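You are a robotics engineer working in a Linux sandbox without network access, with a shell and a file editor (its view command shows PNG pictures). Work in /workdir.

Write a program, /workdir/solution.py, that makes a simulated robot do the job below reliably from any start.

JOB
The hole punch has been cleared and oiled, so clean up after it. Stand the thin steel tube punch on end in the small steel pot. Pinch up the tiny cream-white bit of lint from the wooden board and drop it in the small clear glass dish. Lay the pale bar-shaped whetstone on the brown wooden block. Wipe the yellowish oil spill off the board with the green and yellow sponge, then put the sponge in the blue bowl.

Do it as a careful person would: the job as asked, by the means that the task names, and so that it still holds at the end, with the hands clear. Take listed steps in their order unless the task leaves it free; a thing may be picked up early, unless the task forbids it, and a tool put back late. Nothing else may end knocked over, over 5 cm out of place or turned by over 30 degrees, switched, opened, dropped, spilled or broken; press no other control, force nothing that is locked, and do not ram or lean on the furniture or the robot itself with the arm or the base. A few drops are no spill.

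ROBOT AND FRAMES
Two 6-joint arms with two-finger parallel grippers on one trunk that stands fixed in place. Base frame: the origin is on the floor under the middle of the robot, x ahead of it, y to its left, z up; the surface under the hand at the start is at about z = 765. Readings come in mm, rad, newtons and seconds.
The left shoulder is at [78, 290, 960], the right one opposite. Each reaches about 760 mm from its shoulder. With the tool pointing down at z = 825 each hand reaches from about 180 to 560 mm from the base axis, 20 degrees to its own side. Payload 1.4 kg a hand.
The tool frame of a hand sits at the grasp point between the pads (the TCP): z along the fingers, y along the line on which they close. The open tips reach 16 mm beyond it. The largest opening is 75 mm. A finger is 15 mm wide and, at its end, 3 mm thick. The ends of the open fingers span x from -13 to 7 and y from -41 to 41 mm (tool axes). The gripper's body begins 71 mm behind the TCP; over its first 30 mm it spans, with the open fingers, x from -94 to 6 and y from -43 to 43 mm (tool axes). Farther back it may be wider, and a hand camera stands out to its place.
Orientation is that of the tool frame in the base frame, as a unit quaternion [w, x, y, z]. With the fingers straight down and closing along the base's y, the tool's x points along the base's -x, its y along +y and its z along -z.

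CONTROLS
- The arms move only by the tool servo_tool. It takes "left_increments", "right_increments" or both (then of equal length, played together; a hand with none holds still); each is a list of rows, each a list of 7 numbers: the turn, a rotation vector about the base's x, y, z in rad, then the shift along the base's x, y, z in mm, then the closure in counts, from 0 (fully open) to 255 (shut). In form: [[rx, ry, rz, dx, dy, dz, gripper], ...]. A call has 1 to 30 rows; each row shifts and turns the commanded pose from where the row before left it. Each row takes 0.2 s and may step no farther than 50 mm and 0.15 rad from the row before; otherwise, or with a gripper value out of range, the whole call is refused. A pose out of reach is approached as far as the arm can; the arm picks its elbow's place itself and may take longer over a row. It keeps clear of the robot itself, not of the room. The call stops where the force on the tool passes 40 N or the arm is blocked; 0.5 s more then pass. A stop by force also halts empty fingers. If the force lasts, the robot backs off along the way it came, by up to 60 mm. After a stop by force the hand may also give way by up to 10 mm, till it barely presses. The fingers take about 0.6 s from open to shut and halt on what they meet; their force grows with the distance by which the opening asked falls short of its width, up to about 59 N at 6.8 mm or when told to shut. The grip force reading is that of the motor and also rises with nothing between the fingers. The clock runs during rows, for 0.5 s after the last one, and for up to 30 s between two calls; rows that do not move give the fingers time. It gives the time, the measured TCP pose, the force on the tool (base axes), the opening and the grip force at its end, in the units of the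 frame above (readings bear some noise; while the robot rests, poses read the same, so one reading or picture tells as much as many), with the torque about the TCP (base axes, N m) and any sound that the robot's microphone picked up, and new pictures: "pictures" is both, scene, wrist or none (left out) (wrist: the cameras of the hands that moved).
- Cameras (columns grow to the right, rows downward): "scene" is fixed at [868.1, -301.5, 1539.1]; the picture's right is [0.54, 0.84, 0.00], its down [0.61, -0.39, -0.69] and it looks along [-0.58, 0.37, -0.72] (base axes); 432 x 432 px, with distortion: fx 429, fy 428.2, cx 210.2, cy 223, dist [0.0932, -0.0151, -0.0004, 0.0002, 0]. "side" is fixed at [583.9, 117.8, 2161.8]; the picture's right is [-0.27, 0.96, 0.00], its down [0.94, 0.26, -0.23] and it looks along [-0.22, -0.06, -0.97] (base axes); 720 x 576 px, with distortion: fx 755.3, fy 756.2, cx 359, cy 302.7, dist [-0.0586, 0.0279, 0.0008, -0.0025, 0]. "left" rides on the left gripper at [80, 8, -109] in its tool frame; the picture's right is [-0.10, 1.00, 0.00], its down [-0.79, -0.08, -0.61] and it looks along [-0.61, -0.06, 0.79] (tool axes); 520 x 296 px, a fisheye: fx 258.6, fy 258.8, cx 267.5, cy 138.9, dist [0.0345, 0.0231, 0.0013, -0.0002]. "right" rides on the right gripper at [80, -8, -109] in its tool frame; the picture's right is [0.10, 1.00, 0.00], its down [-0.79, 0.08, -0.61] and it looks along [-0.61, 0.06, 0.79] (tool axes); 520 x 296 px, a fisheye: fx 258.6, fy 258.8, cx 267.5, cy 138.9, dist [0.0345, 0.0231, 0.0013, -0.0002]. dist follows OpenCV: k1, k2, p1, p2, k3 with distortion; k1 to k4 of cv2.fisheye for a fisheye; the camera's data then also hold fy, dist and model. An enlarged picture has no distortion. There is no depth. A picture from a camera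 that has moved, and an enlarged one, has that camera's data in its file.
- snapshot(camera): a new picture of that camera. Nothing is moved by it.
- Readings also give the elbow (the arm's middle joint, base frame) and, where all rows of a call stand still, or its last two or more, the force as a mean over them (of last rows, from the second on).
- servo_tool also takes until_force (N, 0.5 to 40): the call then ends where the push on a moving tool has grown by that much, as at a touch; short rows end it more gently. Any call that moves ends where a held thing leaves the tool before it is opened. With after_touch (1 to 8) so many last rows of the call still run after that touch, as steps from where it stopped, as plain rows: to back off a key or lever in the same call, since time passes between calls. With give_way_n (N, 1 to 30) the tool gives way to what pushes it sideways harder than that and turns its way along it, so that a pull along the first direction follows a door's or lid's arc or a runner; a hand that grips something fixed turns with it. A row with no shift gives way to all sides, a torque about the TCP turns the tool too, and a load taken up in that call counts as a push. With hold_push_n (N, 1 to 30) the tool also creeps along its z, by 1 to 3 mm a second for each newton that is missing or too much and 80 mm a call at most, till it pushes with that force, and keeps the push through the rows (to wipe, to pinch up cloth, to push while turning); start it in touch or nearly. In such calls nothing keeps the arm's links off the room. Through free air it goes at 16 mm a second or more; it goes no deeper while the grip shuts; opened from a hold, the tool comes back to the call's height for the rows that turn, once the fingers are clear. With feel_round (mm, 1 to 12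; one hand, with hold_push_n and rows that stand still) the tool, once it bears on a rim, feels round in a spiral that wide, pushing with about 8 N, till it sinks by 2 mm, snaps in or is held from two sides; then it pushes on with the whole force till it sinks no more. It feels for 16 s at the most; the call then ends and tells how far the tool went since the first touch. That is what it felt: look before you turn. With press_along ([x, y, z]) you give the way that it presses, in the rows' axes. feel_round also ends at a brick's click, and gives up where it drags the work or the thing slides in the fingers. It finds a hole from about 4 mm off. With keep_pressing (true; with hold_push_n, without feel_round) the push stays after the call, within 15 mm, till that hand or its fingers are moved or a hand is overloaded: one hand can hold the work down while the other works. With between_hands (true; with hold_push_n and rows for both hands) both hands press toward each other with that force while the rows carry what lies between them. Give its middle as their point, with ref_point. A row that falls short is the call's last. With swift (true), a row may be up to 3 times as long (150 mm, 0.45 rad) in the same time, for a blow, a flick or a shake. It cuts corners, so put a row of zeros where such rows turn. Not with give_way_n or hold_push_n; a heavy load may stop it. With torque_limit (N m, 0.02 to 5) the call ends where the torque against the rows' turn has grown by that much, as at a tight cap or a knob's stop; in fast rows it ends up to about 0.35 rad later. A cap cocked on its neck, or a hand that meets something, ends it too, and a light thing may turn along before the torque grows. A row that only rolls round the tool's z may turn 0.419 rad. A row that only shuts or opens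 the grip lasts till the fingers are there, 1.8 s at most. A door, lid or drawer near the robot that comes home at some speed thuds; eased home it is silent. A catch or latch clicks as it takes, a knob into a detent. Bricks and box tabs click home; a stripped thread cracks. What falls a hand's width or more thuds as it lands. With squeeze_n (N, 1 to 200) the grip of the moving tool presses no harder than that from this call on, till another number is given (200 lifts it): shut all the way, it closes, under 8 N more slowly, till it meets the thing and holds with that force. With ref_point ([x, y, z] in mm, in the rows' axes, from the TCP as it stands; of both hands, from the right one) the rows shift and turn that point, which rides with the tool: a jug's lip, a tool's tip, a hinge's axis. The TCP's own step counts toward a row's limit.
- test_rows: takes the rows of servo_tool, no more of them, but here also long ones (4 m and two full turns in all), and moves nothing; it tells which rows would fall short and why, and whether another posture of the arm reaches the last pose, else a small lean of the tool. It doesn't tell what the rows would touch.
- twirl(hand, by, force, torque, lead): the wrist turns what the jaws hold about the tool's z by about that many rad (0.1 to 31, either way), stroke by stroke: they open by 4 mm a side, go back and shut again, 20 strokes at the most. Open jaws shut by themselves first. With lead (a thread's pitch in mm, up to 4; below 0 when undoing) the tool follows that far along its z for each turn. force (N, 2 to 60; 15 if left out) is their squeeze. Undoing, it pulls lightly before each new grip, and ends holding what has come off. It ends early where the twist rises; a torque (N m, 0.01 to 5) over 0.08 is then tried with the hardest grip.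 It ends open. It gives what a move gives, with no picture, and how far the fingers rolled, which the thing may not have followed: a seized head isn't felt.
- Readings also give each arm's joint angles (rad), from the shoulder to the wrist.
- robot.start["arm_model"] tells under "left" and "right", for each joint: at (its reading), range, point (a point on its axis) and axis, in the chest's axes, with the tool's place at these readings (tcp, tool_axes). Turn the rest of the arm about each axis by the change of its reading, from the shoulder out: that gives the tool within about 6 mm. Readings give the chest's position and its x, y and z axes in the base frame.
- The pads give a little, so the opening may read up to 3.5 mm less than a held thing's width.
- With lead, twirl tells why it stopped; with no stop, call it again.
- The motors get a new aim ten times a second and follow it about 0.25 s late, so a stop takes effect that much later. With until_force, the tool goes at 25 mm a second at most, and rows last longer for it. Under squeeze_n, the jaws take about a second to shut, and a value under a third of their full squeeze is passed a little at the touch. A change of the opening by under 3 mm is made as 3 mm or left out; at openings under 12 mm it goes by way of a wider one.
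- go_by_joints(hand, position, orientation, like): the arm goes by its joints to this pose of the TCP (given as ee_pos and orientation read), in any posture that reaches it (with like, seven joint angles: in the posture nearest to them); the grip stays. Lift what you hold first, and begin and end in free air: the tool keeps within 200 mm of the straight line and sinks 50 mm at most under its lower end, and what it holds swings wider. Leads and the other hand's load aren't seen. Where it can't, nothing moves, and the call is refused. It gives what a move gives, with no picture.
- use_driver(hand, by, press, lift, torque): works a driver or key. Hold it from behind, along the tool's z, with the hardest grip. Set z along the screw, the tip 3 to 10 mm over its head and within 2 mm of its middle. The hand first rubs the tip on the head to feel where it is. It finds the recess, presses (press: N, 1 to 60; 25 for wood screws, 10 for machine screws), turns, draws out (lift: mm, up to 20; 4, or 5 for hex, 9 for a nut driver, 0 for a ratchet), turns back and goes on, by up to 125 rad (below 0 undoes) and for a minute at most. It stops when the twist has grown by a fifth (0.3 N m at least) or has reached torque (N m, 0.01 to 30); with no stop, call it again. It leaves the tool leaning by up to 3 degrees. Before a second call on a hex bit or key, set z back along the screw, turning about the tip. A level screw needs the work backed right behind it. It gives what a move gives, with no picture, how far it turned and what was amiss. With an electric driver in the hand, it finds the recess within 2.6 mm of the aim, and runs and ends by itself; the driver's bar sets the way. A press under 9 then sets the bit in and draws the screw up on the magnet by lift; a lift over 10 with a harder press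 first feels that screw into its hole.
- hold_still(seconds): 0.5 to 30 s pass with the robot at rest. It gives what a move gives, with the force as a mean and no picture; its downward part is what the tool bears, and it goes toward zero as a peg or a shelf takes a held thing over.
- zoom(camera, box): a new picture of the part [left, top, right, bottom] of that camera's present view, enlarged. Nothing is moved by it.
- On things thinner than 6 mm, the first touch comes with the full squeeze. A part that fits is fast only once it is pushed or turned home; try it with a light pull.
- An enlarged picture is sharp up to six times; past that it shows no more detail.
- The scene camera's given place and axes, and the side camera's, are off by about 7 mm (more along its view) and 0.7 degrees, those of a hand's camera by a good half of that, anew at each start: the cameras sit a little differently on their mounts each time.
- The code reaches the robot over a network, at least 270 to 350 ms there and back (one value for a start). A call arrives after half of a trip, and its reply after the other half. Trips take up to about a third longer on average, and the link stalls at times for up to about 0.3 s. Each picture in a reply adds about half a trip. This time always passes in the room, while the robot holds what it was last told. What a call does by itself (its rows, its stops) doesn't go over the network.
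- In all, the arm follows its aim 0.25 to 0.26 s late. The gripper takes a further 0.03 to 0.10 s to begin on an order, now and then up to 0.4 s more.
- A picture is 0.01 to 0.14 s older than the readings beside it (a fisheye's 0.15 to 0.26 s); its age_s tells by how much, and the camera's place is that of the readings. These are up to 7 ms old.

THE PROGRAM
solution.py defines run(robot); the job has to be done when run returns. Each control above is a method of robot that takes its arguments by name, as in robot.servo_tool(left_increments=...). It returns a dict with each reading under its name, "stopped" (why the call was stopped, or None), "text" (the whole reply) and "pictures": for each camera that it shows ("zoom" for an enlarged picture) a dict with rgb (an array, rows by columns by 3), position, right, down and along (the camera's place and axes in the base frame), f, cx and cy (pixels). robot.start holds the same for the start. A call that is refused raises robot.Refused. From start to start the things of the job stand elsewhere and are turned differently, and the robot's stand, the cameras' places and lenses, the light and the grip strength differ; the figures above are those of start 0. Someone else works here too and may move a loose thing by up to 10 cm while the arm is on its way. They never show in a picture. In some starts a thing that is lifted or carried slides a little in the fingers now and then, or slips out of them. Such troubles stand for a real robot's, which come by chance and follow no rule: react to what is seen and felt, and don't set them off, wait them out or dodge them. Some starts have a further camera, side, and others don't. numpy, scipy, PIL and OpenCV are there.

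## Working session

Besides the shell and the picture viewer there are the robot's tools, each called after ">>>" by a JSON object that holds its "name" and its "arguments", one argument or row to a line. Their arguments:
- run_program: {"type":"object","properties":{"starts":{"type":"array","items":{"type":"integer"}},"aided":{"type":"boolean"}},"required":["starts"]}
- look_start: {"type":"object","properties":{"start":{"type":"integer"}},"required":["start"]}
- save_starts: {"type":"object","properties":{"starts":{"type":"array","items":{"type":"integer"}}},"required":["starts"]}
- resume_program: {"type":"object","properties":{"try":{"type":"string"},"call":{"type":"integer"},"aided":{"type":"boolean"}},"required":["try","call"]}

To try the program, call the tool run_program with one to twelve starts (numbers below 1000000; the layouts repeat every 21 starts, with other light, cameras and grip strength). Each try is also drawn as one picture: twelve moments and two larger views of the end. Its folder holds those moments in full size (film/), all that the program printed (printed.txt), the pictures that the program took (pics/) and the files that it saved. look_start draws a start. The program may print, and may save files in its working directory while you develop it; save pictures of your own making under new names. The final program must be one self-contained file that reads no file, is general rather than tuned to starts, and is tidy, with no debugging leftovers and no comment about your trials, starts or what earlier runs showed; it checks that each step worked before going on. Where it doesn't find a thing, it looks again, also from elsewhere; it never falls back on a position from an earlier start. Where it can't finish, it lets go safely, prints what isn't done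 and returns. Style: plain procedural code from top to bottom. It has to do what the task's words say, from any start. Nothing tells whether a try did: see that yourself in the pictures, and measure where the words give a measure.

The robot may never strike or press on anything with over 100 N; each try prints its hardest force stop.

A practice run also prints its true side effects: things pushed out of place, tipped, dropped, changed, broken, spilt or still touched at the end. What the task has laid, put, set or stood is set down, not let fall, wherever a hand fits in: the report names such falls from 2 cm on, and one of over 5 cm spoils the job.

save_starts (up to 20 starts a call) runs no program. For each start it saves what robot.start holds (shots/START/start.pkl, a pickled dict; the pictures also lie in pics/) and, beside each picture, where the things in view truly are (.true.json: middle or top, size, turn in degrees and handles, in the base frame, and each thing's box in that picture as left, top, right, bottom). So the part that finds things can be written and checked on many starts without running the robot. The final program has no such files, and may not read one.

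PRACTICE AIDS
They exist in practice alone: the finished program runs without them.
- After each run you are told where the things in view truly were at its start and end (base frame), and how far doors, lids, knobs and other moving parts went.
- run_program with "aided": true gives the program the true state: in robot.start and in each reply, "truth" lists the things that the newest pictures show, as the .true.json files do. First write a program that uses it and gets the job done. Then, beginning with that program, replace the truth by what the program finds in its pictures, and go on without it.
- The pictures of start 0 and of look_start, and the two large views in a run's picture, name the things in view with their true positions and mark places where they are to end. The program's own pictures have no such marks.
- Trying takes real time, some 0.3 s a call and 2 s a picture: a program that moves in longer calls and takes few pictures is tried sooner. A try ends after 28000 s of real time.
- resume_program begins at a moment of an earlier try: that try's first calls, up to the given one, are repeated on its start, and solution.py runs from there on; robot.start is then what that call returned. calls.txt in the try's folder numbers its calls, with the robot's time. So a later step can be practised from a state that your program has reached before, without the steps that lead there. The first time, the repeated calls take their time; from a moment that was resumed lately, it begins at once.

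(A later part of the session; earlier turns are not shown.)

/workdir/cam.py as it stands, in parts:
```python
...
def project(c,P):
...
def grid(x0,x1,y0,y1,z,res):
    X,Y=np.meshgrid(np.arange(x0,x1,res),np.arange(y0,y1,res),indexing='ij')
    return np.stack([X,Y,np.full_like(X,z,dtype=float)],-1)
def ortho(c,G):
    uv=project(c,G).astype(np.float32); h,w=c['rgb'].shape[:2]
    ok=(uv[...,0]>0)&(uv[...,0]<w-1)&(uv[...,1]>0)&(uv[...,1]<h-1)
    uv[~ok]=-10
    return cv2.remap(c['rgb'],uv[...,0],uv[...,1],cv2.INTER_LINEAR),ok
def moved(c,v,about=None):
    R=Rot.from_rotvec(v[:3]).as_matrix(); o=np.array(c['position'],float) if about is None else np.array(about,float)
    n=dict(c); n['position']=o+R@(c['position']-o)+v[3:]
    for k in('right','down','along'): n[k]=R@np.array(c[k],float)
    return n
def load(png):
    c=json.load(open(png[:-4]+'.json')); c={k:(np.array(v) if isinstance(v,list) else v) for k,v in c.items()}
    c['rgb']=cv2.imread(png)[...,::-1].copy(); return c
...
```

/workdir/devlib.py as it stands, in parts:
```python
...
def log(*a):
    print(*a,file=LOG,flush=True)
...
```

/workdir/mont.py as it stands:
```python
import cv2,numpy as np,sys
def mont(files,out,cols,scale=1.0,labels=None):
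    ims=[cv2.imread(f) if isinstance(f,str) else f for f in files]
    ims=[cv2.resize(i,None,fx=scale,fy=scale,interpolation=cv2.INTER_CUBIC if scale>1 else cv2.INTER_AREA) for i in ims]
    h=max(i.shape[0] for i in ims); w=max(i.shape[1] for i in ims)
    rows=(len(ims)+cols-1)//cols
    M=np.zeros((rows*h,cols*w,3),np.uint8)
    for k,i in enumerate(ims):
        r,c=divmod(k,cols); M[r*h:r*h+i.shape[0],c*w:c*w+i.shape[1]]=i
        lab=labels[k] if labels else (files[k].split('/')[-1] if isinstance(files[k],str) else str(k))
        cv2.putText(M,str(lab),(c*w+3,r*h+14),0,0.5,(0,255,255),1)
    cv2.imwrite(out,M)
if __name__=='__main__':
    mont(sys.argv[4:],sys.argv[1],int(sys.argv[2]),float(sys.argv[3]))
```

```bash
cd /workdir; cat > lg.sh <<'E'
sed -E "s/stop None \[\]//; s/ T \[[^]]*\]//; s/stop stopped in.*force on the tool changed.*/TOUCH/; s/'size': \[[^]]*\], //; s/'corners.*//; s/  +/ /g; s/, /,/g" $1 | grep -v zoom | cut -c1-${2:-200}
E
bash lg.sh runs/005_start2/log.txt 230
```

```text
1 ->[209 513 960] l t 2.5 p [205.4,509.5,960.2] ypr [55.2 14.7 0.2] F [-0.9,-4.4,-2.0] w 75.0 g 0.0 
2 ->[ 209 -513 960] r t 5.0 p [209.9,-513.5,960.3] ypr [-54.2 14.4 0. ] F [2.3,-1.8,2.8] w 75.0 g 0.1 
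refused 452 is not a number from 0 to 432
8 ->[ 368. -290. 920.] r t 10.8 p [366.3,-290.4,918.1] ypr [ 8.7 6. -0.3] F [-5.0,-1.2,-2.4] w 75.0 g 0.0 
9 ->[ 472. -272. 920.] r t 12.4 p [471.6,-273.6,923.6] ypr [3.6 0.2 0.3] F [-10.6,-1.2,-2.8] w 75.0 g 0.1 
10 ->[ 472. -272. 920.] r t 14.2 p [473.2,-270.7,915.0] ypr [ 3.1 23.7 0.2] F [8.4,1.5,1.3] w 75.0 g 0.1 
11 ->[ 300 -100 900] r t 17.5 p [300.5,-99.7,903.3] ypr [69.1 0.8 -0.4] F [-2.3,-3.6,-0.6] w 75.0 g 0.1 
12 ->[ 374.4 -274.8 858.7] r t 19.9 p [372.0,-271.4,860.3] ypr [ 64.8 -27.4 0.4] F [-7.3,-3.3,0.8] w 31.3 g 0.1 
13 ->[ 374.4 -274.8 813.7] r t 21.3 p [377.5,-274.2,816.5] ypr [ 64.2 -27.9 0. ] F [4.1,1.6,0.9] w 31.3 g 0.1 
14 ->[ 374.4 -274.8 813.7] r t 22.4 p [373.1,-276.2,811.7] ypr [ 64.1 -28.2 0.2] F [-4.8,-1.0,1.2] w 31.3 g 0.0 
15 touch r t 25.4 p [374.7,-275.5,781.6] ypr [ 64. -28.1 -0. ] F [0.0,0.1,0.5] w 31.3 g 0.1 TOUCH
16 grip r t 27.6 p [374.4,-275.6,781.7] ypr [ 64.2 -28.2 0.1] F [0.0,-0.7,-0.1] w 5.3 g 57.7 
17 up r t 30.0 p [369.6,-277.7,875.4] ypr [ 64.6 -29.2 1.3] F [-0.3,0.9,0.1] w 0.0 g 41.5 stop stopped in row 4 (right hand): the held thing left the tool; the commanded pose is now the measured one ['stopped in row 4 (right hand)
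 TRUE {'name': 'fine hole punch','centre': [376.0,-269.0,770.0],'yaw': 99.0,'tilt': 32,'foot_top_z': [764.0,775.0]}
18 ->[ 522.1 -275.7 895. ] r t 34.2 p [522.8,-274.5,894.4] ypr [ 3.1 54.7 0.2] F [-0.6,0.9,0.7] w 0.0 g 41.7 
 TRUE {'name': 'fine hole punch','centre': [376.0,-269.0,770.0],'yaw': 99.0,'tilt': 32,'foot_top_z': [764.0,775.0]}
20 ->[ 581. -276.4 900.1] r t 36.1 p [579.3,-275.9,904.9] ypr [ 2.8 55.8 0.1] F [-7.3,0.5,-0.2] w 0.0 g 41.7 
21 ->[ 581. -276.4 900.1] r t 37.2 p [580.8,-277.3,898.9] ypr [ 2.9 55. -0.1] F [-3.5,-0.3,0.9] w 0.0 g 41.7 
 TRUE {'name': 'fine hole punch','centre': [376.0,-269.0,770.0],'yaw': 99.0,'tilt': 32,'foot_top_z': [764.0,775.0]}
23 touch r t 39.6 p [581.3,-277.2,888.5] ypr [ 2.9 54.2 -0. ] F [-0.6,0.5,0.0] w 0.0 g 41.3 TOUCH
 TRUE {'name': 'fine hole punch','centre': [376.0,-269.0,770.0],'yaw': 99.0,'tilt': 32,'foot_top_z': [764.0,775.0]}
 TRUE {'name': 'tool pot','centre': [592.0,-272.0,790.0],'yaw': 12.0,'tilt': 0,'foot_top_z': [765.0,815.0]}
25 grip r t 42.1 p [580.1,-277.5,887.5] ypr [ 2.8 53.6 -0. ] F [-0.8,0.1,-0.6] w 16.0 g 0.1 
26 ->[ 540.2 -279.6 917.5] r t 43.5 p [545.7,-280.2,921.7] ypr [ 2.7 54.7 0. ] F [6.0,0.0,-0.1] w 16.0 g 0.1 
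 TRUE {'name': 'fine hole punch','centre': [376.0,-269.0,770.0],'yaw': 99.0,'tilt': 32,'foot_top_z': [764.0,775.0]}
 TRUE {'name': 'tool pot','centre': [592.0,-272.0,790.0],'yaw': 12.0,'tilt': 0,'foot_top_z': [765.0,815.0]}
28 up r t 45.9 p [541.2,-280.5,973.0] ypr [ 2.7 53.6 0.1] F [-0.1,0.6,-4.5] w 16.0 g 0.1 
29 ->[ 209 -513 960] r t 48.7 p [208.1,-512.6,968.6] ypr [-54.9 15.8 -0.2] F [-1.9,3.7,-3.4] w 16.0 g 0.0 
30 ->[300 250 920] l t 51.4 p [297.2,251.7,918.6] ypr [-0.2 4.7 0.4] F [-1.1,0.3,-0.8] w 75.0 g 0.1 
31 ->[330 120 900] l t 54.2 p [330.8,121.6,902.0] ypr [-59.4 9.9 -0.3] F [-3.4,2.4,-0.4] w 75.0 g 0.1 
32 ->[400 200 900] l t 58.2 p [400.9,194.5,901.9] ypr [39.2 0.4 -0.5] F [-2.5,0.2,-0.7] w 75.0 g 0.0 
33 ->[420 100 900] l t 61.2 p [420.3,104.2,894.7] ypr [-24. 24.2 0.5] F [6.8,-3.8,-0.1] w 75.0 g 0.1 
34 ->[584.5 81. 877.5] l t 63.5 p [581.1,76.6,882.3] ypr [-1.2 45. 0.1] F [-7.9,4.0,1.2] w 75.0 g 0.1 
35 ->[584.5 81. 837.5] l t 64.9 p [588.7,79.5,844.4] ypr [ 0.5 46.2 -0.8] F [-5.2,1.2,1.4] w 75.0 g 0.1 
36 ->[584.5 81. 802.5] l t 66.3 p [585.7,80.5,802.0] ypr [-0.1 45. 0.1] F [0.4,-0.4,1.6] w 75.0 g 0.0 
37 ->[584.5 81. 802.5] l t 67.3 p [584.1,81.8,799.7] ypr [-0.3 44.8 0.4] F [0.9,-1.0,1.6] w 75.0 g 0.1 
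39 grip l t 70.0 p [584.1,82.6,799.4] ypr [ 0.6 44.8 0.2] F [0.1,0.2,1.3] w 32.3 g 57.8 
40 up l t 71.7 p [558.5,94.8,818.0] ypr [-2.4 37.4 4.3] F [-2.7,0.6,-7.9] w 32.2 g 57.2 
 TRUE {'name': 'whetstone','centre': [571.0,93.0,801.0],'yaw': -1.0,'tilt': 8,'foot_top_z': [765.0,837.0]}
41 ->[ 613. -125.3 864.5] l t 75.2 p [620.2,-64.6,902.8] ypr [-21.3 54.9 -5.4] F [0.5,0.3,-0.4] w 0.0 g 40.9 stop stopped in row 9 (left hand): the held thing left the tool; the commanded pose is now the measured one ['stopped in 
 TRUE {'name': 'whetstone','centre': [602.0,-23.0,788.0],'yaw': -22.0,'tilt': 0,'foot_top_z': [765.0,810.0]}
42 ->[ 613. -125.3 849.5] l t 77.1 p [610.2,-122.2,839.4] ypr [-37.6 51.7 0.1] F [3.0,-2.2,-2.7] w 0.0 g 41.4 
 TRUE {'name': 'whetstone','centre': [602.0,-23.0,788.0],'yaw': -22.0,'tilt': 0,'foot_top_z': [765.0,810.0]}
43 touch l t 79.2 p [610.3,-121.2,823.8] ypr [-37.6 51.2 0.2] F [0.1,0.0,-1.1] w 0.0 g 41.1 TOUCH
 TRUE {'name': 'whetstone','centre': [602.0,-23.0,788.0],'yaw': -22.0,'tilt': 0,'foot_top_z': [765.0,810.0]}
44 grip l t 81.8 p [612.9,-123.3,830.1] ypr [-37.5 52.4 0.1] F [0.2,-0.8,0.6] w 75.0 g 0.0 
45 ->[ 585.3 -101.8 885.1] l t 83.3 p [586.9,-103.2,885.9] ypr [-37.6 53.3 0.2] F [4.4,-3.4,-0.5] w 75.0 g 0.0 
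 TRUE {'name': 'whetstone','centre': [602.0,-23.0,788.0],'yaw': -22.0,'tilt': 0,'foot_top_z': [765.0,810.0]}
 TRUE {'name': 'burnishing block','centre': [628.0,-141.0,776.0],'yaw': -16.0,'tilt': 0,'foot_top_z': [765.0,787.0]}
46 ->[360. 273. 900.] l t 86.4 p [360.5,274.1,894.6] ypr [-20.7 8.5 -0.3] F [0.5,-0.3,-1.3] w 75.0 g 0.0 
47 ->[364. 274. 834.] l t 88.1 p [363.0,274.3,840.4] ypr [-21. 10.6 0.3] F [0.2,0.0,2.1] w 75.0 g 0.1 
48 ->[364. 274. 834.] l t 89.1 p [361.3,274.2,832.8] ypr [-21. 9.4 0. ] F [-0.4,-0.9,2.0] w 75.0 g 0.0 
49 ->[364. 274. 794.] l t 90.5 p [366.7,273.8,795.3] ypr [-20.8 10.5 0.1] F [-0.9,0.1,1.8] w 75.0 g 0.0 
50 grip l t 95.2 p [366.8,273.7,795.0] ypr [-20.8 10.6 -0. ] F [1.0,-0.2,4.2] w 37.7 g 7.1 
51 up l t 97.0 p [361.5,274.0,836.1] ypr [-20.9 9.5 -0.3] F [-0.4,0.1,-2.1] w 33.1 g 7.6 
 TRUE {'name': 'sponge','centre': [355.0,276.0,818.0],
52 ->[409. 176. 824.] l t 99.0 p [411.1,175.7,831.0] ypr [-0.1 11. -0.1] F [-4.7,1.8,0.5] w 33.1 g 7.1 
53 touch l t 102.1 p [413.5,174.5,801.8] ypr [-0.1 11.3 -0.1] F [0.6,0.1,0.4] w 33.1 g 7.6 TOUCH
54 wipe l t 106.6 p [418.5,57.2,794.1] ypr [-0.4 12.2 3.8] F [-4.8,8.3,5.5] w 33.3 g 8.7 
 TRUE {'name': 'sponge','centre': [413.0,62.0,782.0],
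56 up l t 108.9 p [410.7,40.4,819.9] ypr [-0.5 10.1 1.3] F [1.2,0.3,-3.0] w 33.1 g 6.8 
57 ->[444. 213. 890.] l t 111.2 p [442.4,208.7,889.9] ypr [-9.3 9.4 -0.6] F [3.2,-1.5,-1.9] w 33.1 g 7.3 
59 ->[548. 214. 869.] l t 113.6 p [550.8,211.5,885.7] ypr [-10.6 12.2 -0.2] F [-7.2,0.6,0.8] w 33.1 g 6.4 
60 ->[548. 214. 869.] l t 114.6 p [547.6,214.4,866.7] ypr [-10.5 9.6 -0.2] F [-13.5,1.8,-2.1] w 33.1 g 7.2 
61 touch l t 116.0 p [548.0,214.1,871.3] ypr [-10.5 9.7 -0.1] F [-4.1,1.1,-0.4] w 33.1 g 7.3 TOUCH
 TRUE {'name': 'sponge','centre': [541.0,213.0,852.0],
 TRUE {'name': 'water bowl','centre': [544.0,213.0,793.0],'yaw': -83.0,'tilt': 0,'foot_top_z': [765.0,821.0]}
62 grip l t 118.2 p [547.0,214.5,871.0] ypr [-10.3 9.3 -0.2] F [-7.5,0.6,-0.6] w 69.1 g 0.1 
63 up l t 119.5 p [550.0,214.2,919.8] ypr [-10.4 11.2 -0.1] F [-2.2,-0.4,2.3] w 69.1 g 0.1 stop None ['left hand out of reach,approached as far as the arm can: row 2 (row 2: joint 4 at its end (1 is at the shoulder); short by 4.0 
 TRUE {'name': 'sponge','centre': [542.0,213.0,799.0],
 TRUE {'name': 'water bowl','centre': [544.0,213.0,793.0],'yaw': -83.0,'tilt': 0,'foot_top_z': [765.0,821.0]}
64 ->[209 513 960] l t 122.9 p [205.2,516.6,948.3] ypr [55.3 13.2 0.1] F [-1.9,-3.1,-2.8] w 69.1 g 0.0 
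```

```bash
cd /workdir; bash lg.sh runs/005_start3/log.txt 170 | sed -n '9,200p' | grep -E "TRUE|touch|grip|up|wipe"
```

```text
14 touch r t 25.1 p [324.5,-178.4,785.1] ypr [ 63.8 -28.9 0.3] F [-0.6,-0.3,-0.4] w 30.4 g 0.0 TOUCH
15 grip r t 27.1 p [324.2,-178.3,786.0] ypr [ 63.9 -29.1 0.2] F [-0.8,-1.3,0.7] w 4.7 g 53.4 
16 up r t 29.0 p [322.6,-180.2,878.0] ypr [ 64. -29.5 0.4] F [-0.6,-0.2,-2.5] w 4.7 g 52.6 
 TRUE {'name': 'fine hole punch','centre': [319.0,-194.0,860.0],'yaw': 67.0,'tilt': 49,'foot_top_z': [856.0,865.0]}
 TRUE {'name': 'fine hole punch','centre': [412.0,-115.0,884.0],'yaw': 56.0,'tilt': 85,'foot_top_z': [844.0,923.0]}
 TRUE {'name': 'fine hole punch','centre': [466.0,-95.0,882.0],'yaw': 59.0,'tilt': 85,'foot_top_z': [843.0,921.0]}
22 touch r t 38.6 p [455.8,-101.9,889.5] ypr [26.9 55.5 -0.1] F [0.7,-0.3,-0.9] w 4.7 g 53.8 TOUCH
 TRUE {'name': 'fine hole punch','centre': [468.0,-94.0,874.0],'yaw': 56.0,'tilt': 85,'foot_top_z': [835.0,913.0]}
 TRUE {'name': 'tool pot','centre': [461.0,-94.0,790.0],'yaw': -163.0,'tilt': 0,'foot_top_z': [765.0,815.0]}
24 grip r t 41.0 p [455.3,-100.9,889.8] ypr [27.2 55.5 -0.2] F [-0.5,-0.3,-1.1] w 16.4 g 0.1 
 TRUE {'name': 'fine hole punch','centre': [465.0,-90.0,800.0],'yaw': 46.0,'tilt': 52,'foot_top_z': [768.0,832.0]}
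 TRUE {'name': 'tool pot','centre': [461.0,-94.0,790.0],'yaw': -163.0,'tilt': 0,'foot_top_z': [765.0,815.0]}
27 up r t 44.8 p [419.3,-120.2,977.7] ypr [27.2 55.3 -0.2] F [2.1,0.3,-2.8] w 16.4 g 0.1 
38 grip l t 69.8 p [547.8,179.3,796.3] ypr [ 0.8 37.9 -0.5] F [0.1,0.0,1.0] w 32.5 g 52.6 
39 up l t 71.5 p [521.1,186.6,829.3] ypr [-0.7 30.8 2. ] F [4.8,-0.9,-10.4] w 32.5 g 53.5 
 TRUE {'name': 'whetstone','centre': [521.0,189.0,818.0],'yaw': 0.0,'tilt': 7,'foot_top_z': [784.0,853.0]}
 TRUE {'name': 'whetstone','centre': [597.0,-25.0,832.0],'yaw': -32.0,'tilt': 2,'foot_top_z': [807.0,858.0]}
 TRUE {'name': 'whetstone','centre': [593.0,-37.0,824.0],'yaw': -34.0,'tilt': 1,'foot_top_z': [800.0,849.0]}
42 touch l t 79.3 p [598.2,-45.7,827.4] ypr [-32.7 37.5 -0.8] F [-9.1,5.4,-0.9] w 32.5 g 53.3 TOUCH
 TRUE {'name': 'whetstone','centre': [596.0,-40.0,810.0],'yaw': -34.0,'tilt': 0,'foot_top_z': [787.0,832.0]}
43 grip l t 81.5 p [598.6,-46.3,826.1] ypr [-32.7 37.4 -0.8] F [0.7,-0.7,-0.5] w 75.0 g 0.0 
 TRUE {'name': 'whetstone','centre': [596.0,-40.0,809.0],'yaw': -34.0,'tilt': 0,'foot_top_z': [787.0,832.0]}
 TRUE {'name': 'burnishing block','centre': [598.0,-47.0,776.0],'yaw': -161.0,'tilt': 0,'foot_top_z': [765.0,787.0]}
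49 grip l t 95.1 p [372.2,390.8,792.3] ypr [-1.5 10.3 0.1] F [1.2,0.1,2.8] w 41.5 g 7.4 
50 up l t 96.9 p [365.9,388.8,834.5] ypr [-1.4 9.1 -0.4] F [-1.6,0.0,-3.1] w 38.1 g 6.6 
 TRUE {'name': 'sponge','centre': [359.0,387.0,819.0],
52 touch l t 102.1 p [361.2,274.4,797.0] ypr [ 0.1 10.9 -0.4] F [4.9,-1.3,-0.3] w 38.1 g 7.4 TOUCH
53 wipe l t 106.6 p [362.8,155.8,787.3] ypr [-0.7 11.8 4.7] F [-2.0,6.0,7.4] w 38.1 g 8.2 
 TRUE {'name': 'sponge','centre': [359.0,168.0,781.0],
55 up l t 108.9 p [356.9,139.0,823.3] ypr [-0.5 10.3 1.2] F [1.9,0.6,-1.9] w 38.1 g 7.5 
60 touch l t 116.6 p [546.5,365.6,862.8] ypr [ 8. 14.4 0.2] F [-5.7,-1.0,-1.0] w 37.8 g 7.7 TOUCH
 TRUE {'name': 'sponge','centre': [541.0,364.0,847.0],
 TRUE {'name': 'water bowl','centre': [546.0,365.0,793.0],'yaw': -111.0,'tilt': 0,'foot_top_z': [765.0,821.0]}
61 grip l t 119.2 p [546.5,366.1,863.0] ypr [ 8. 14.4 0.2] F [-0.2,0.1,0.3] w 68.8 g 0.0 
62 up l t 121.0 p [550.0,365.0,959.2] ypr [ 7.9 15.5 0.4] F [-9.7,-1.4,-3.2] w 68.8 g 0.0 
 TRUE {'name': 'sponge','centre': [546.0,365.0,801.0],
 TRUE {'name': 'water bowl','centre': [546.0,365.0,793.0],'yaw': -111.0,'tilt': 0,'foot_top_z': [765.0,821.0]}
```

```bash
cd /workdir; cat > pick.py <<'E'
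import pickle,sys
from mont import mont
def recs(run): return pickle.load(open(f'runs/{run}/rec.pkl','rb'))
if __name__=='__main__':
    run=sys.argv[1]; R={r[0]:r for r in recs(run)}; ims=[];labs=[]
    for a in sys.argv[4:]:
        n,_,c=a.partition(':'); p=R[int(n)][4]
        k=c or ('zoom' if 'zoom' in p else R[int(n)][2]); ims.append(p[k]['rgb'][...,::-1].copy()); labs.append(a)
    mont(ims,'v/a.png',int(sys.argv[2]),float(sys.argv[3]),labs)
E
python3 pick.py 005_start2 4 0.85 14 15 16 17 18 20 23 26 34 35 37 40 41 48 50 54 && cp v/a.png v/b.png && python3 pick.py 005_start2 4 0.9 38 40:scene 41:scene 19 55 58 65 66
```

```text
Traceback (most recent call last):
  File "/workdir/pick.py", line 8, in <module>
    k=c or ('zoom' if 'zoom' in p else R[int(n)][2]); ims.append(p[k]['rgb'][...,::-1].copy()); labs.append(a)
                                                                 ~^^^
KeyError: 'right'
```

```bash
cd /workdir; sed -i "s/k=c or ('zoom' if 'zoom' in p else R\[int(n)\]\[2\]); /k=c or ('zoom' if 'zoom' in p else R[int(n)][2])\n        if k not in p: print('none',a,list(p)); continue\n        /" pick.py; python3 pick.py 005_start2 4 0.85 14 15 16 17 18 20 21 23 26 34 35 37 40 41 48 50 54 && cp v/a.png v/b.png && python3 pick.py 005_start2 4 0.9 38 40:scene 41:scene 19 55 58 65 66
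```

```text
none 20 []
```

View /workdir/v/b.png

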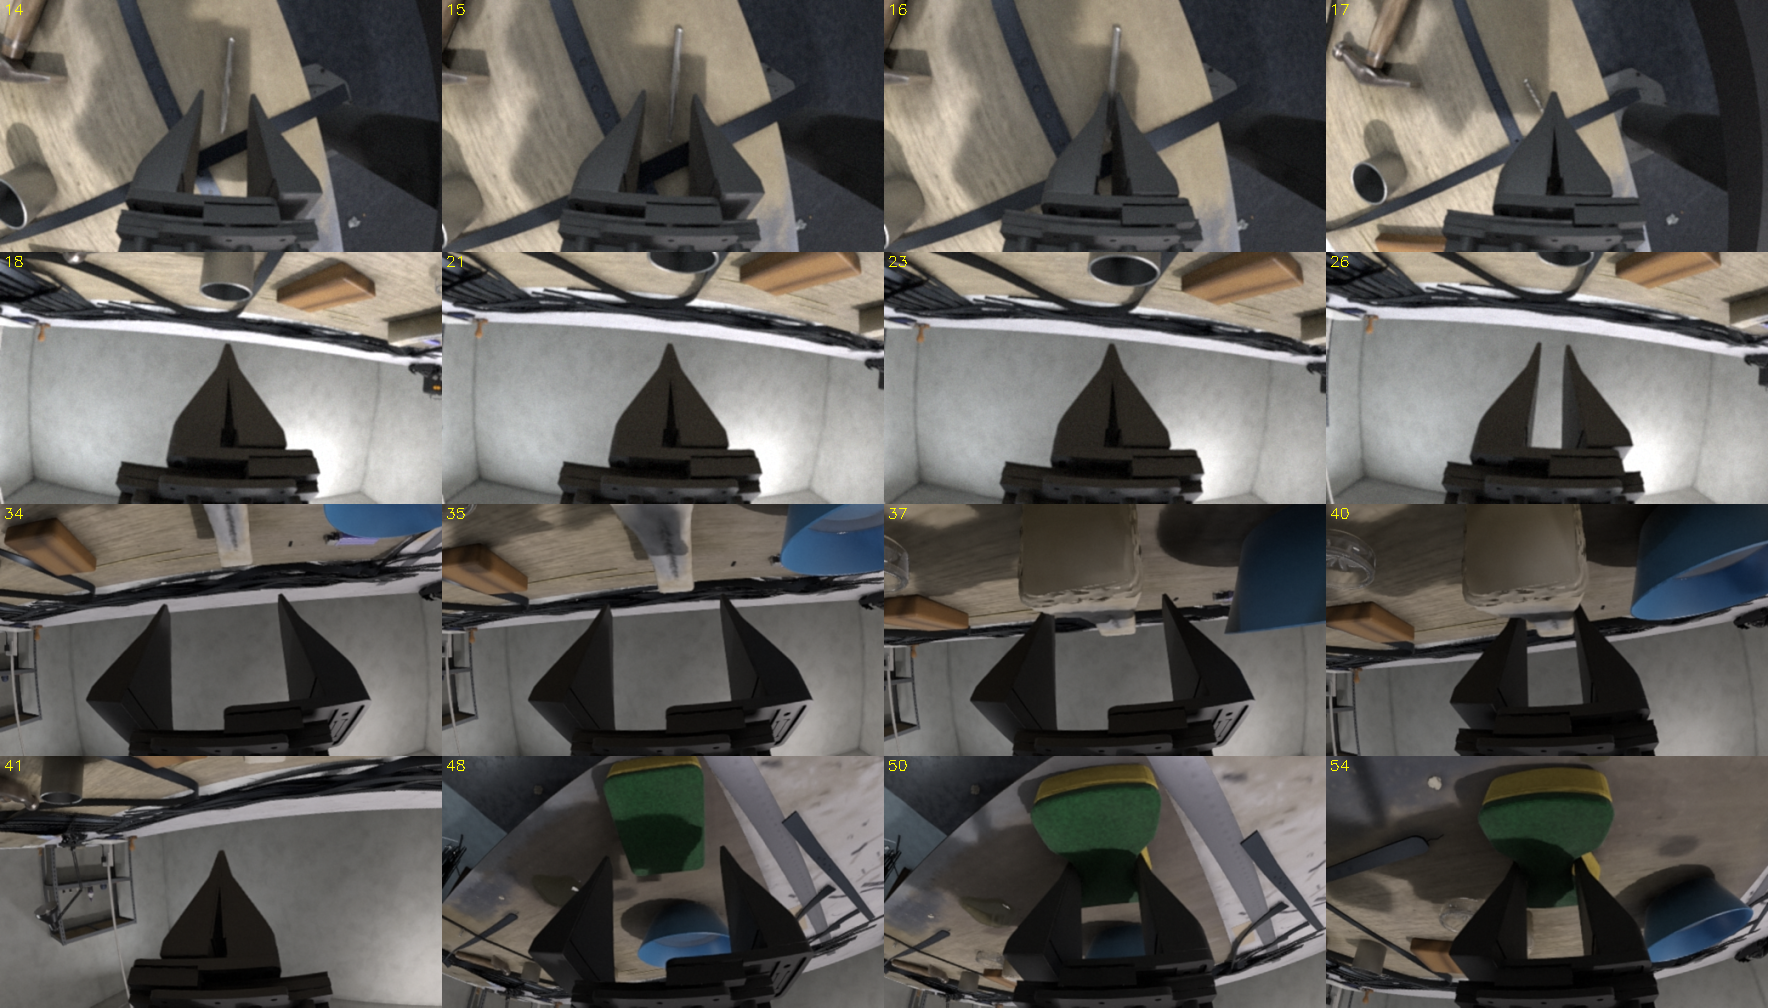

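View /workdir/v/a.png

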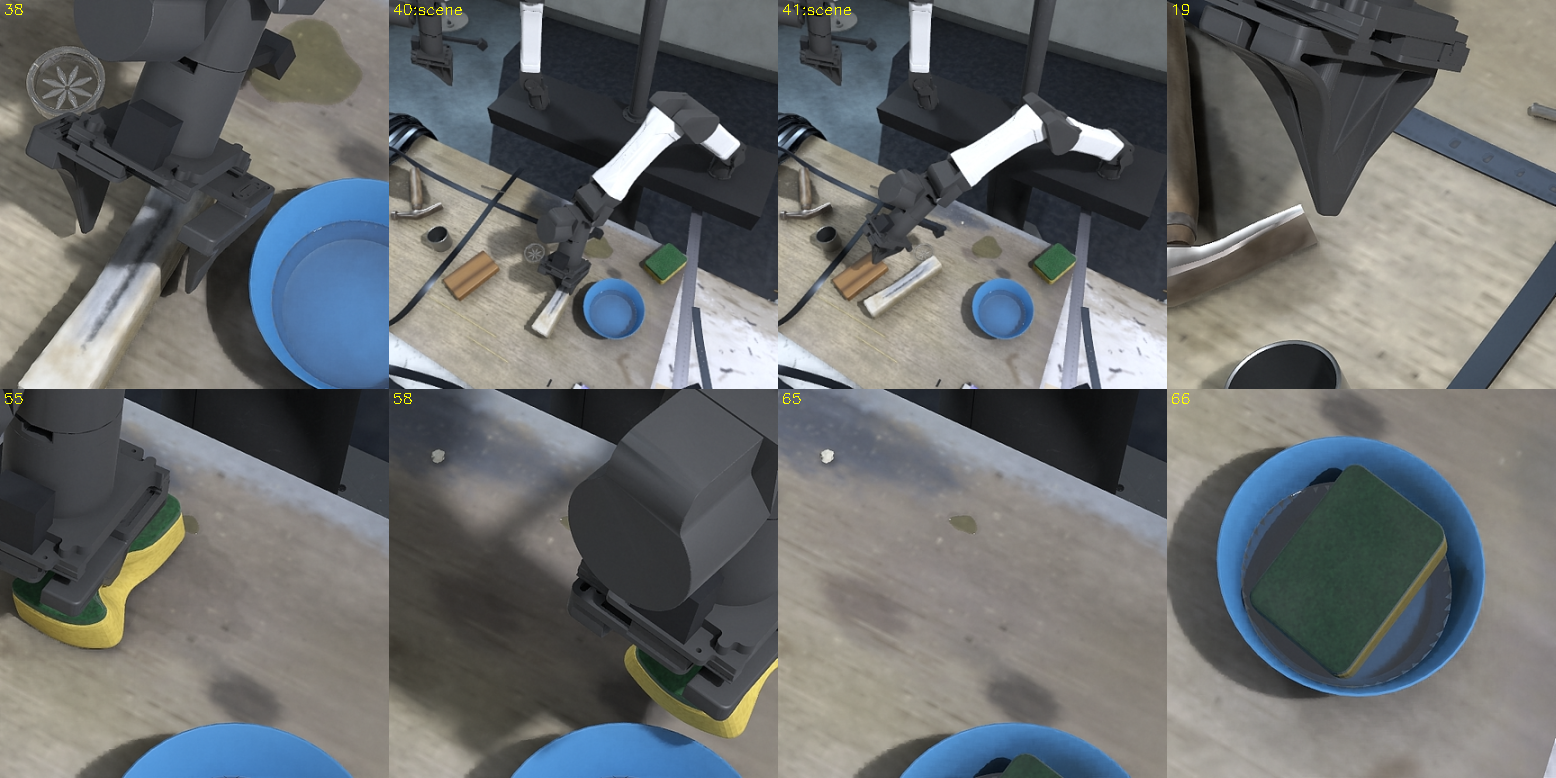

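```bash
cd /workdir; cat > r4.py <<'E'
from cam import *
np.set_printoptions(suppress=True,linewidth=200,precision=1)
def toolcam(st,h,c=None):
    w,x,y,z=st[h+'_orientation']; R=Rot.from_quat([x,y,z,w]).as_matrix(); c=dict(c or st['pictures'][h])
    c['position']=R.T@(c['position']-st[h+'_ee_pos'])
    for k in('right','down','along'): c[k]=R.T@c[k]
    return c
if __name__=='__main__':
  Y,Z=np.meshgrid(np.arange(-90,90,.25),np.arange(30,-80,-.25)); G=np.stack([np.full_like(Y,6),Y,Z],-1)
  out=[]
  for h in('left','right'):
    ims=[];cs=[]
    for s in range(40):
        st=pickle.load(open(f'shots/{s}/start.pkl','rb')); c=toolcam(st,h); cs.append(c)
        ims.append(ortho(c,G)[0])
    print(h,np.mean([c['position'] for c in cs],0),np.std([c['position'] for c in cs],0))
    g=[np.log(i.mean(2).astype(np.float32)+10) for i in ims]; ref=np.median(g,0).astype(np.float32)
    for it in range(2):
        Ws=[]
        for a in g:
            W=np.eye(2,3,dtype=np.float32)
            m=cv2.matchTemplate(a,ref[50:330,70:-70],cv2.TM_CCOEFF_NORMED); l=cv2.minMaxLoc(m)[3]; W[:,2]=l[0]-70,l[1]-50; Ws.append(W)
        m=np.mean(Ws,0)[:,2]
        for W in Ws: W[:,2]-=m
        ref=np.median([cv2.warpAffine(a,W,a.shape[::-1],flags=cv2.INTER_LINEAR|cv2.WARP_INVERSE_MAP,borderMode=cv2.BORDER_REPLICATE) for a,W in zip(g,Ws)],0).astype(np.float32)
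    print('shift std mm',np.std(Ws,0)[:,2]/4,'max',np.abs(np.array(Ws)[:,:,2]).max(0)/4)
    dark=ref<(np.log(75))
    for z in(18,17,16,15,14,12,10,5,0,-5,-10,-20,-30,-40,-50,-55,-60):
        row=dark[int((30-z)*4)].astype(int); e=np.flatnonzero(np.diff(row)); print(z,e/4-90+.125)
    out.append(np.clip(np.exp(ref)*2,0,255).astype(np.uint8))
  cv2.imwrite('v/a.png',np.hstack(out))
E
python3 r4.py
```

```text
left [  80.     7.9 -110.7] [0.5 0.6 0.2]
shift std mm [2.3 7.3] max [ 5.4 17.6]
18 []
17 []
16 []
15 []
14 [-40.6 -38.6  38.1  38.9]
12 [-41.6 -37.9  36.9  40.1  40.4  40.6]
10 [-42.1 -37.1  35.9  41.4]
5 [-43.1 -35.4  35.4  42.1]
0 [-44.1 -33.6  34.4  43.1]
-5 [-44.9 -32.4  33.6  43.9]
-10 [-45.9 -31.4  32.6  44.9]
-20 [-49.6 -29.1  30.4  48.9]
-30 [-53.9 -27.1  29.1  52.4]
-40 [-57.9 -25.1  29.1  57.1]
-50 [-62.1 -23.4  27.6  60.1]
-55 [-63.9 -22.4  27.4  61.1]
-60 [-65.6 -21.4  27.4  61.9]
right [  80.1   -7.8 -110.1] [0.2 0.1 0.2]
shift std mm [2.7 6.9] max [ 5.9 14.2]
18 []
17 []
16 []
15 []
14 [-38.4 -37.1]
12 [-38.9 -36.1  37.1  37.4]
10 [-40.1 -35.9  36.1  39.6]
5 [-41.9 -35.1  35.1  40.6]
0 [-42.9 -37.1 -34.1 -33.6  34.4  41.4]
-5 [-43.9 -37.4  31.9  42.4]
-10 [-44.9 -36.6  30.6  43.4]
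-20 [-47.6 -32.6  28.4  46.9]
-30 [-51.6 -30.4  26.4  51.1]
-40 [-56.4 -28.9  24.4  55.4]
-50 [-88.9 -85.6 -85.4 -85.1 -82.6 -60.1 -27.9  22.4  59.4]
-55 [-89.4 -85.6 -84.1 -61.9 -27.6  21.6  60.9]
-60 [-88.1 -85.4 -81.9 -79.9 -78.9 -77.1 -76.9 -73.6 -73.4 -71.1 -70.9 -61.9 -26.9  20.9  61.9]
```

```bash
cd /workdir; cat > reg.py <<'E'
from cam import *
from kin import model,fk
from r4 import toolcam
BOARD=765.
def texture(im,ok,s1,s2):
    g=np.log(im.astype(np.float32).mean(2)+12); w=ok.astype(np.float32)
    b=lambda s:cv2.GaussianBlur(g*w,(0,0),s)/(cv2.GaussianBlur(w,(0,0),s)+1e-4)
    return np.tanh((b(s1)-b(s2))*w/0.08)
def handmask(tc,width):
    m=np.zeros(tc['rgb'].shape[:2],np.uint8)
    for s in(-1,1):
        P=[[x,s*(width/2+y),z] for x,y,z in[(14,-7,18),(14,10,18),(14,36,-55),(14,-7,-55),(-80,-7,-55),(-80,36,-55)]]
        cv2.fillConvexPoly(m,cv2.convexHull(project(tc,np.array(P)).astype(np.int32)),1)
    m[205:]=1
    return m
def matches(c,mask,G,ref,refok,hw,sr,stride):
    res=G[1,0,0]-G[0,0,0]
    im,ok=ortho(c,G); d=np.linalg.norm(G-c['position'],axis=-1)
    ok&=(d<3*(c['position'][2]-BOARD))&(ortho(dict(c,rgb=mask),G)[0]==0)&refok
    A=texture(im,ok,0.8,5);B=cv2.copyMakeBorder(texture(ref,refok,0.8,5),sr,sr,sr,sr,0)
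    P=[];Q=[]
    for i in range(hw,G.shape[0]-hw,stride):
        for j in range(hw,G.shape[1]-hw,stride):
            if ok[i-hw:i+hw+1,j-hw:j+hw+1].mean()<0.85: continue
            m=cv2.matchTemplate(B[i-hw:i+hw+2*sr+1,j-hw:j+hw+2*sr+1],A[i-hw:i+hw+1,j-hw:j+hw+1],cv2.TM_CCOEFF_NORMED)
            _,mx,_,(b,a)=cv2.minMaxLoc(m)
            if mx<0.4 or not(0<a<2*sr and 0<b<2*sr): continue
            da=0.5*(m[a-1,b]-m[a+1,b])/(m[a-1,b]+m[a+1,b]-2*mx-1e-9); db=0.5*(m[a,b-1]-m[a,b+1])/(m[a,b-1]+m[a,b+1]-2*mx-1e-9)
            P.append(G[i,j]+[(a+da-sr)*res,(b+db-sr)*res,0]); Q.append(G[i,j])
    return np.array(P),np.array(Q)
def register2(c,mask,G,ref,refok,about,verbose=False):
    v=np.zeros(6)
    for k,hw,sr,stride,tol in((2,12,26,5,4),(2,12,8,6,2.5),(1,18,5,10,1.2)):
        cc=moved(c,v,about)
        P,Q=matches(cc,mask,G[::k,::k],cv2.GaussianBlur(ref,(0,0),.35*k)[::k,::k],refok[::k,::k],hw,sr,stride)
        if len(P)<12: return None,0,None,None
        H,inl=cv2.findHomography(Q[:,:2],P[:,:2],cv2.RANSAC,tol,maxIters=3000)
        if H is None: return None,0,None,None
        inl=inl.ravel()>0; 
        if verbose: print(len(P),inl.sum(),end=' | ')
        P=P[inl];U=project(cc,Q[inl])
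        f=lambda x:np.r_[(project(moved(c,x,about),P)-U).ravel(),x[:3]*40,x[3:]/8]
        v=least_squares(f,v,loss='soft_l1',x_scale=[.01]*3+[2]*3).x
    return v,len(P),P,U
def mosaic(pics,G):
    acc=np.zeros(G.shape,np.float32);W=np.zeros(G.shape[:2],np.float32)
    for c in pics:
        im,ok=ortho(c,G); w=cv2.distanceTransform(ok.astype(np.uint8),cv2.DIST_L2,3).clip(0,30)*c['f']**3
        acc+=im*w[...,None];W+=w
    return (acc/(W[...,None]+1e-6)).astype(np.uint8),W>0
E
cat > r5.py <<'E'
from reg import *
from pick import recs
import time
np.set_printoptions(suppress=True,linewidth=200,precision=1)
G=grid(150,780,-480,560,765,1.25)
OBS={}
for run in('005_start2','005_start3'):
    R=recs(run); tiles=[r[4]['zoom'] for r in R if r[1]=='tile']
    ref,ok=mosaic(tiles,G); cv2.imwrite(f'v/{run}.png',ref[...,::-1]); obs=[]
    for n,tag,h,r,p in R:
        if p and h in p:
            t=time.time()
            v,k,P,U=register2(p[h],handmask(toolcam(r,h,p[h]),r[h+'_width']),G,ref,ok,r[h+'_ee_pos'],True)
            print(n,h,tag,k,None if v is None else (np.degrees(v[:3]),v[3:]),round(time.time()-t,1))
            if k>25: obs.append((n,h,r,p[h],P,U))
    OBS[run]=(tiles[0],obs)
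pickle.dump(OBS,open('obs.pkl','wb'))
E
python3 r5.py | sed 's/array//g'
```

```text
659 428 | 399 301 | 603 321 | 8 right  ->[ 368. -290.  920.] 321 (([ 0.3,  1.8, -0.5]), ([-12.1, -20.8,   3.8])) 0.6
553 285 | 293 191 | 435 315 | 9 right  ->[ 472. -272.  920.] 315 (([0.5, 0.9, 0.2]), ([ -9.1, -19. ,   5. ])) 0.5
572 222 | 311 146 | 371 266 | 10 right  ->[ 472. -272.  920.] 266 (([0.1, 2.6, 0.5]), ([-12.2, -18.3,  -1.4])) 0.5
459 289 | 285 187 | 411 290 | 11 right  ->[ 300 -100  900] 290 (([-1.1,  1.1,  0. ]), ([ -4.8, -23.3,   0.2])) 0.5
282 56 | 129 28 | 118 48 | 12 right  ->[ 374.4 -274.8  858.7] 48 (([0.2, 0.8, 0.6]), ([ -8.9, -16.2,   3.9])) 0.6
237 55 | 61 31 | 51 21 | 14 right  ->[ 374.4 -274.8  813.7] 21 (([ 1.5, -4.5,  1.4]), ([  0.2, -21.8, -24.1])) 0.5
154 36 | 72 31 | 108 82 | 15 right touch 82 (([0. , 1.5, 0.3]), ([ -6.1, -18.5,   2.6])) 0.4
173 43 | 85 35 | 77 38 | 16 right grip 38 (([-3.4,  3. ,  1.5]), ([ -7.1, -15.5,  -1.5])) 0.3
333 52 | 133 35 | 129 47 | 17 right up 47 (([ 0.7, -1.7,  0.4]), ([-14.9, -19.5,   1.6])) 0.5
116 32 | 53 20 | 57 26 | 18 right  ->[ 522.1 -275.7  895. ] 26 (([-0.1,  2.8,  1.1]), ([ -6.4, -13.4, -12.5])) 0.3
32 12 | 29 10 | 15 11 | 21 right  ->[ 581.  -276.4  900.1] 11 (([-5.6, -0.4,  1.6]), ([-7.3, -5. , -5.7])) 0.3
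43 10 | 46 20 | 30 16 | 23 right touch 16 (([-2.4,  1.4,  1.9]), ([-36.3, -59.8,  12.2])) 0.3
49 13 | 46 16 | 44 17 | 25 right grip 17 (([0.6, 0.8, 4.5]), ([-16. , -56.7,  -8. ])) 0.3
68 48 | 54 39 | 78 54 | 26 right  ->[ 540.2 -279.6  917.5] 54 (([-0.7,  1.5, -0.1]), ([ -8.7, -11. ,  -6. ])) 0.3
797 378 | 465 236 | 639 341 | 30 left  ->[300 250 920] 341 (([ 0.2, -2.1, -1.1]), ([-6.4, -3.7,  2.5])) 0.7
420 207 | 254 146 | 325 254 | 31 left  ->[330 120 900] 254 (([-0.4, -2.4, -0.8]), ([ -4.7, -11.8,  -0.3])) 0.5
465 173 | 251 143 | 352 211 | 32 left  ->[400 200 900] 211 (([-0.2, -2.5, -1.9]), ([ -8.9, -13.8,  -1.8])) 0.6
604 317 | 367 217 | 575 360 | 33 left  ->[420 100 900] 360 (([ 0.1, -1.6, -0.6]), ([-6.8, -9.3,  3.6])) 0.7
139 66 | 80 51 | 101 78 | 34 left  ->[584.5  81.  877.5] 78 (([ 0.5, -1.6, -1.1]), ([-12.8, -13.8,   4.5])) 0.4
99 54 | 55 43 | 107 97 | 35 left  ->[584.5  81.  837.5] 97 (([ 0.2, -1.7, -1.5]), ([ -8.7, -13.1,   4.4])) 0.4
29 11 | 37 left  ->[584.5  81.  802.5] 0 None 0.1
70 15 | 40 left up 0 None 0.2
80 19 | 35 19 | 34 18 | 41 left  ->[ 613.  -125.3  864.5] 18 (([-2.2,  1.2, -3. ]), ([-3.3, 20.2,  5.5])) 0.3
32 7 | 42 left  ->[ 613.  -125.3  849.5] 0 None 0.1
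35 11 | 43 left touch 0 None 0.1
78 14 | 16 9 | 45 left  ->[ 585.3 -101.8  885.1] 0 None 0.3
603 238 | 296 161 | 389 225 | 46 left  ->[360. 273. 900.] 225 (([-0. , -2.5, -1.8]), ([  0.1, -10. ,   1.3])) 0.6
319 138 | 124 93 | 215 128 | 48 left  ->[364. 274. 834.] 128 (([ 0.2, -2. , -1.6]), ([-2.9, -6.6,  1.4])) 0.4
175 89 | 89 67 | 157 82 | 50 left grip 82 (([ 0.6, -1.2, -2.4]), ([ 0.5, -7.4,  2. ])) 0.3
347 188 | 169 118 | 283 163 | 51 left up 163 (([ 0.1, -1.8, -1.6]), ([-2. , -7. , -0.2])) 0.4
333 101 | 150 86 | 228 151 | 52 left  ->[409. 176. 824.] 151 (([-0.2, -2.3, -1.7]), ([-7.1, -8.6,  0.9])) 0.4
214 65 | 86 45 | 124 80 | 53 left touch 80 (([-0.5, -1.9, -1.6]), ([-5.7, -8.6, -0.2])) 0.4
183 35 | 45 25 | 56 36 | 54 left wipe 36 (([-0.4, -2.2, -1.2]), ([-5.7, -8.4, -1.9])) 0.4
580 226 | 288 125 | 384 231 | 57 left  ->[444. 213. 890.] 231 (([ 0.3, -1.8, -1.3]), ([-5.9, -9.7,  2.4])) 0.5
315 41 | 149 44 | 98 37 | 60 left  ->[548. 214. 869.] 37 (([ 0.2, -0.2, -1.3]), ([-4.1, -2.6,  4.7])) 0.5
345 62 | 156 45 | 85 33 | 61 left touch 33 (([ 0.1, -0.5, -1.2]), ([-4.9, -3.3,  4. ])) 0.5
430 76 | 168 57 | 148 75 | 63 left up 75 (([ 0. , -1.6, -1.5]), ([ 3.2, -9.7,  4. ])) 0.5
582 349 | 313 220 | 437 265 | 7 right  ->[ 318. -190.  920.] 265 (([-2.7, -3.5,  0.4]), ([-4.4, -4.9,  0.2])) 0.5
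559 357 | 342 253 | 495 345 | 8 right  ->[341. -94. 920.] 345 (([-1.3, -4.8,  1.1]), ([-3.7, -0.8, -1.1])) 0.5
856 494 | 480 316 | 671 464 | 9 right  ->[341. -94. 920.] 464 (([-2.6, -2.8,  0.7]), ([-5.7,  5.8,  1.9])) 0.7
297 140 | 199 93 | 230 143 | 10 right  ->[ 300 -100  900] 143 (([ 0.1, -4. ,  0.8]), ([-2.1,  6. ,  0.3])) 0.4
23 13 | 22 15 | 11 right  ->[ 326.4 -176.8  855.7] 0 None 0.3
30 10 | 18 9 | 13 right  ->[ 326.4 -176.8  810.7] 0 None 0.3
24 9 | 14 right touch 0 None 0.1
24 9 | 15 right grip 0 None 0.1
32 10 | 13 12 | 27 16 | 16 right up 16 (([6.4, 1.8, 0.8]), ([ 14.6, -14. ,   4. ])) 0.3
181 88 | 91 54 | 105 72 | 17 right  ->[ 398.7 -126.   895. ] 72 (([-2.1, -2.5, -0.5]), ([-9.1,  2.1,  3.4])) 0.3
155 69 | 84 51 | 108 81 | 20 right  ->[ 452.9 -103.7  897.1] 81 (([-2.1, -3. , -1.3]), ([-8.4,  5.8,  6.3])) 0.3
132 45 | 56 37 | 74 58 | 22 right touch 58 (([-1.8, -3.2, -1.1]), ([-6.8,  5. ,  6. ])) 0.3
129 48 | 74 42 | 84 67 | 24 right grip 67 (([-1.8, -3.2, -1. ]), ([-6.4,  5. ,  5.6])) 0.3
223 89 | 94 63 | 137 88 | 25 right  ->[ 419.7 -119.2  919.8] 88 (([-1.9, -3.3, -1.2]), ([-3.4,  6.6,  6.8])) 0.4
637 329 | 338 218 | 527 352 | 29 left  ->[300 250 920] 352 (([0.6, 0.3, 0.7]), ([-10.9,   2.7,   0.6])) 0.6
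475 233 | 244 137 | 394 270 | 30 left  ->[330 120 900] 270 (([1.7, 0.7, 0.8]), ([-9.5,  5.9, -0.9])) 0.5
515 227 | 285 159 | 420 326 | 31 left  ->[400 200 900] 326 (([ 0.8,  0.5, -0.2]), ([-8.7, -0.2, -1.1])) 0.5
524 230 | 271 159 | 407 280 | 32 left  ->[420 100 900] 280 (([0.9, 1.2, 1. ]), ([-8.6,  7.5, -3.9])) 0.5
297 136 | 171 116 | 257 184 | 33 left  ->[547.9 180.  873.9] 184 (([0.9, 0.7, 0.2]), ([-12.8,  -1.5,  -4.6])) 0.4
266 97 | 103 63 | 197 151 | 34 left  ->[547.9 180.  833.9] 151 (([0.8, 1. , 0.1]), ([-11.1,  -1.7,  -2.9])) 0.4
80 24 | 27 18 | 45 42 | 36 left  ->[547.9 180.  798.9] 42 (([ 0.4,  0.8, -0.3]), ([-10. ,   0.5,  -3.9])) 0.3
262 83 | 121 72 | 159 119 | 39 left up 119 (([0.9, 1.9, 0.2]), ([-13.3,   1.2,  -9.8])) 0.4
16 5 | 12 6 | 40 left  ->[597.4 -45.3 860.9] 0 None 0.3
55 26 | 49 21 | 62 45 | 41 left  ->[597.4 -45.3 845.9] 45 (([1.2, 0.4, 0.3]), ([-12.1,  10. ,  -7.8])) 0.3
58 34 | 48 35 | 80 52 | 42 left touch 52 (([1.9, 0.9, 0.4]), ([-13.5,   8.8, -12.4])) 0.3
43 14 | 44 left  ->[569.2 -27.3 881.1] 0 None 0.1
579 212 | 255 137 | 332 231 | 45 left  ->[366. 390. 900.] 231 (([-0.2,  1. ,  0.4]), ([-9.9, -6.7,  1.1])) 0.6
239 89 | 116 64 | 156 127 | 47 left  ->[368. 390. 830.] 127 (([-0.1,  0.9,  0.5]), ([-11.7,  -3.5,   2.4])) 0.4
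122 56 | 76 49 | 113 87 | 49 left grip 87 (([-0.2,  0.8,  0.6]), ([-11.4,  -3.6,   1.6])) 0.3
267 110 | 125 77 | 192 149 | 50 left up 149 (([-0.2,  0.9,  0.5]), ([-11.4,  -4. ,  -0.1])) 0.4
291 104 | 128 67 | 177 112 | 51 left  ->[357. 275. 820.] 112 (([0.4, 1.1, 0.4]), ([-11.4,   2.9,   1.7])) 0.4
208 77 | 96 58 | 135 90 | 52 left touch 90 (([0.4, 1. , 0.2]), ([-11.6,   0.4,   1. ])) 0.3
204 46 | 58 31 | 61 43 | 53 left wipe 43 (([ 1.2, -0.1,  0.1]), ([-7.7,  7. ,  0.3])) 0.3
394 140 | 169 100 | 263 172 | 56 left  ->[446. 365. 890.] 172 (([0.2, 1.1, 0.2]), ([-11.3,  -6. ,  -1. ])) 0.5
230 76 | 75 30 | 63 19 | 59 left  ->[548. 365. 865.] 19 (([ 1.8, -4. ,  3.4]), ([-15.6, -32.5, -14.9])) 0.4
214 73 | 87 33 | 151 90 | 60 left touch 90 (([-0.4,  0.8,  0.8]), ([-14.4,  -1.8,  -1.8])) 0.4
299 93 | 152 67 | 204 149 | 62 left up 149 (([-0.1,  1.6,  0.5]), ([-13.1,  -2.3,  -4.6])) 0.4
```

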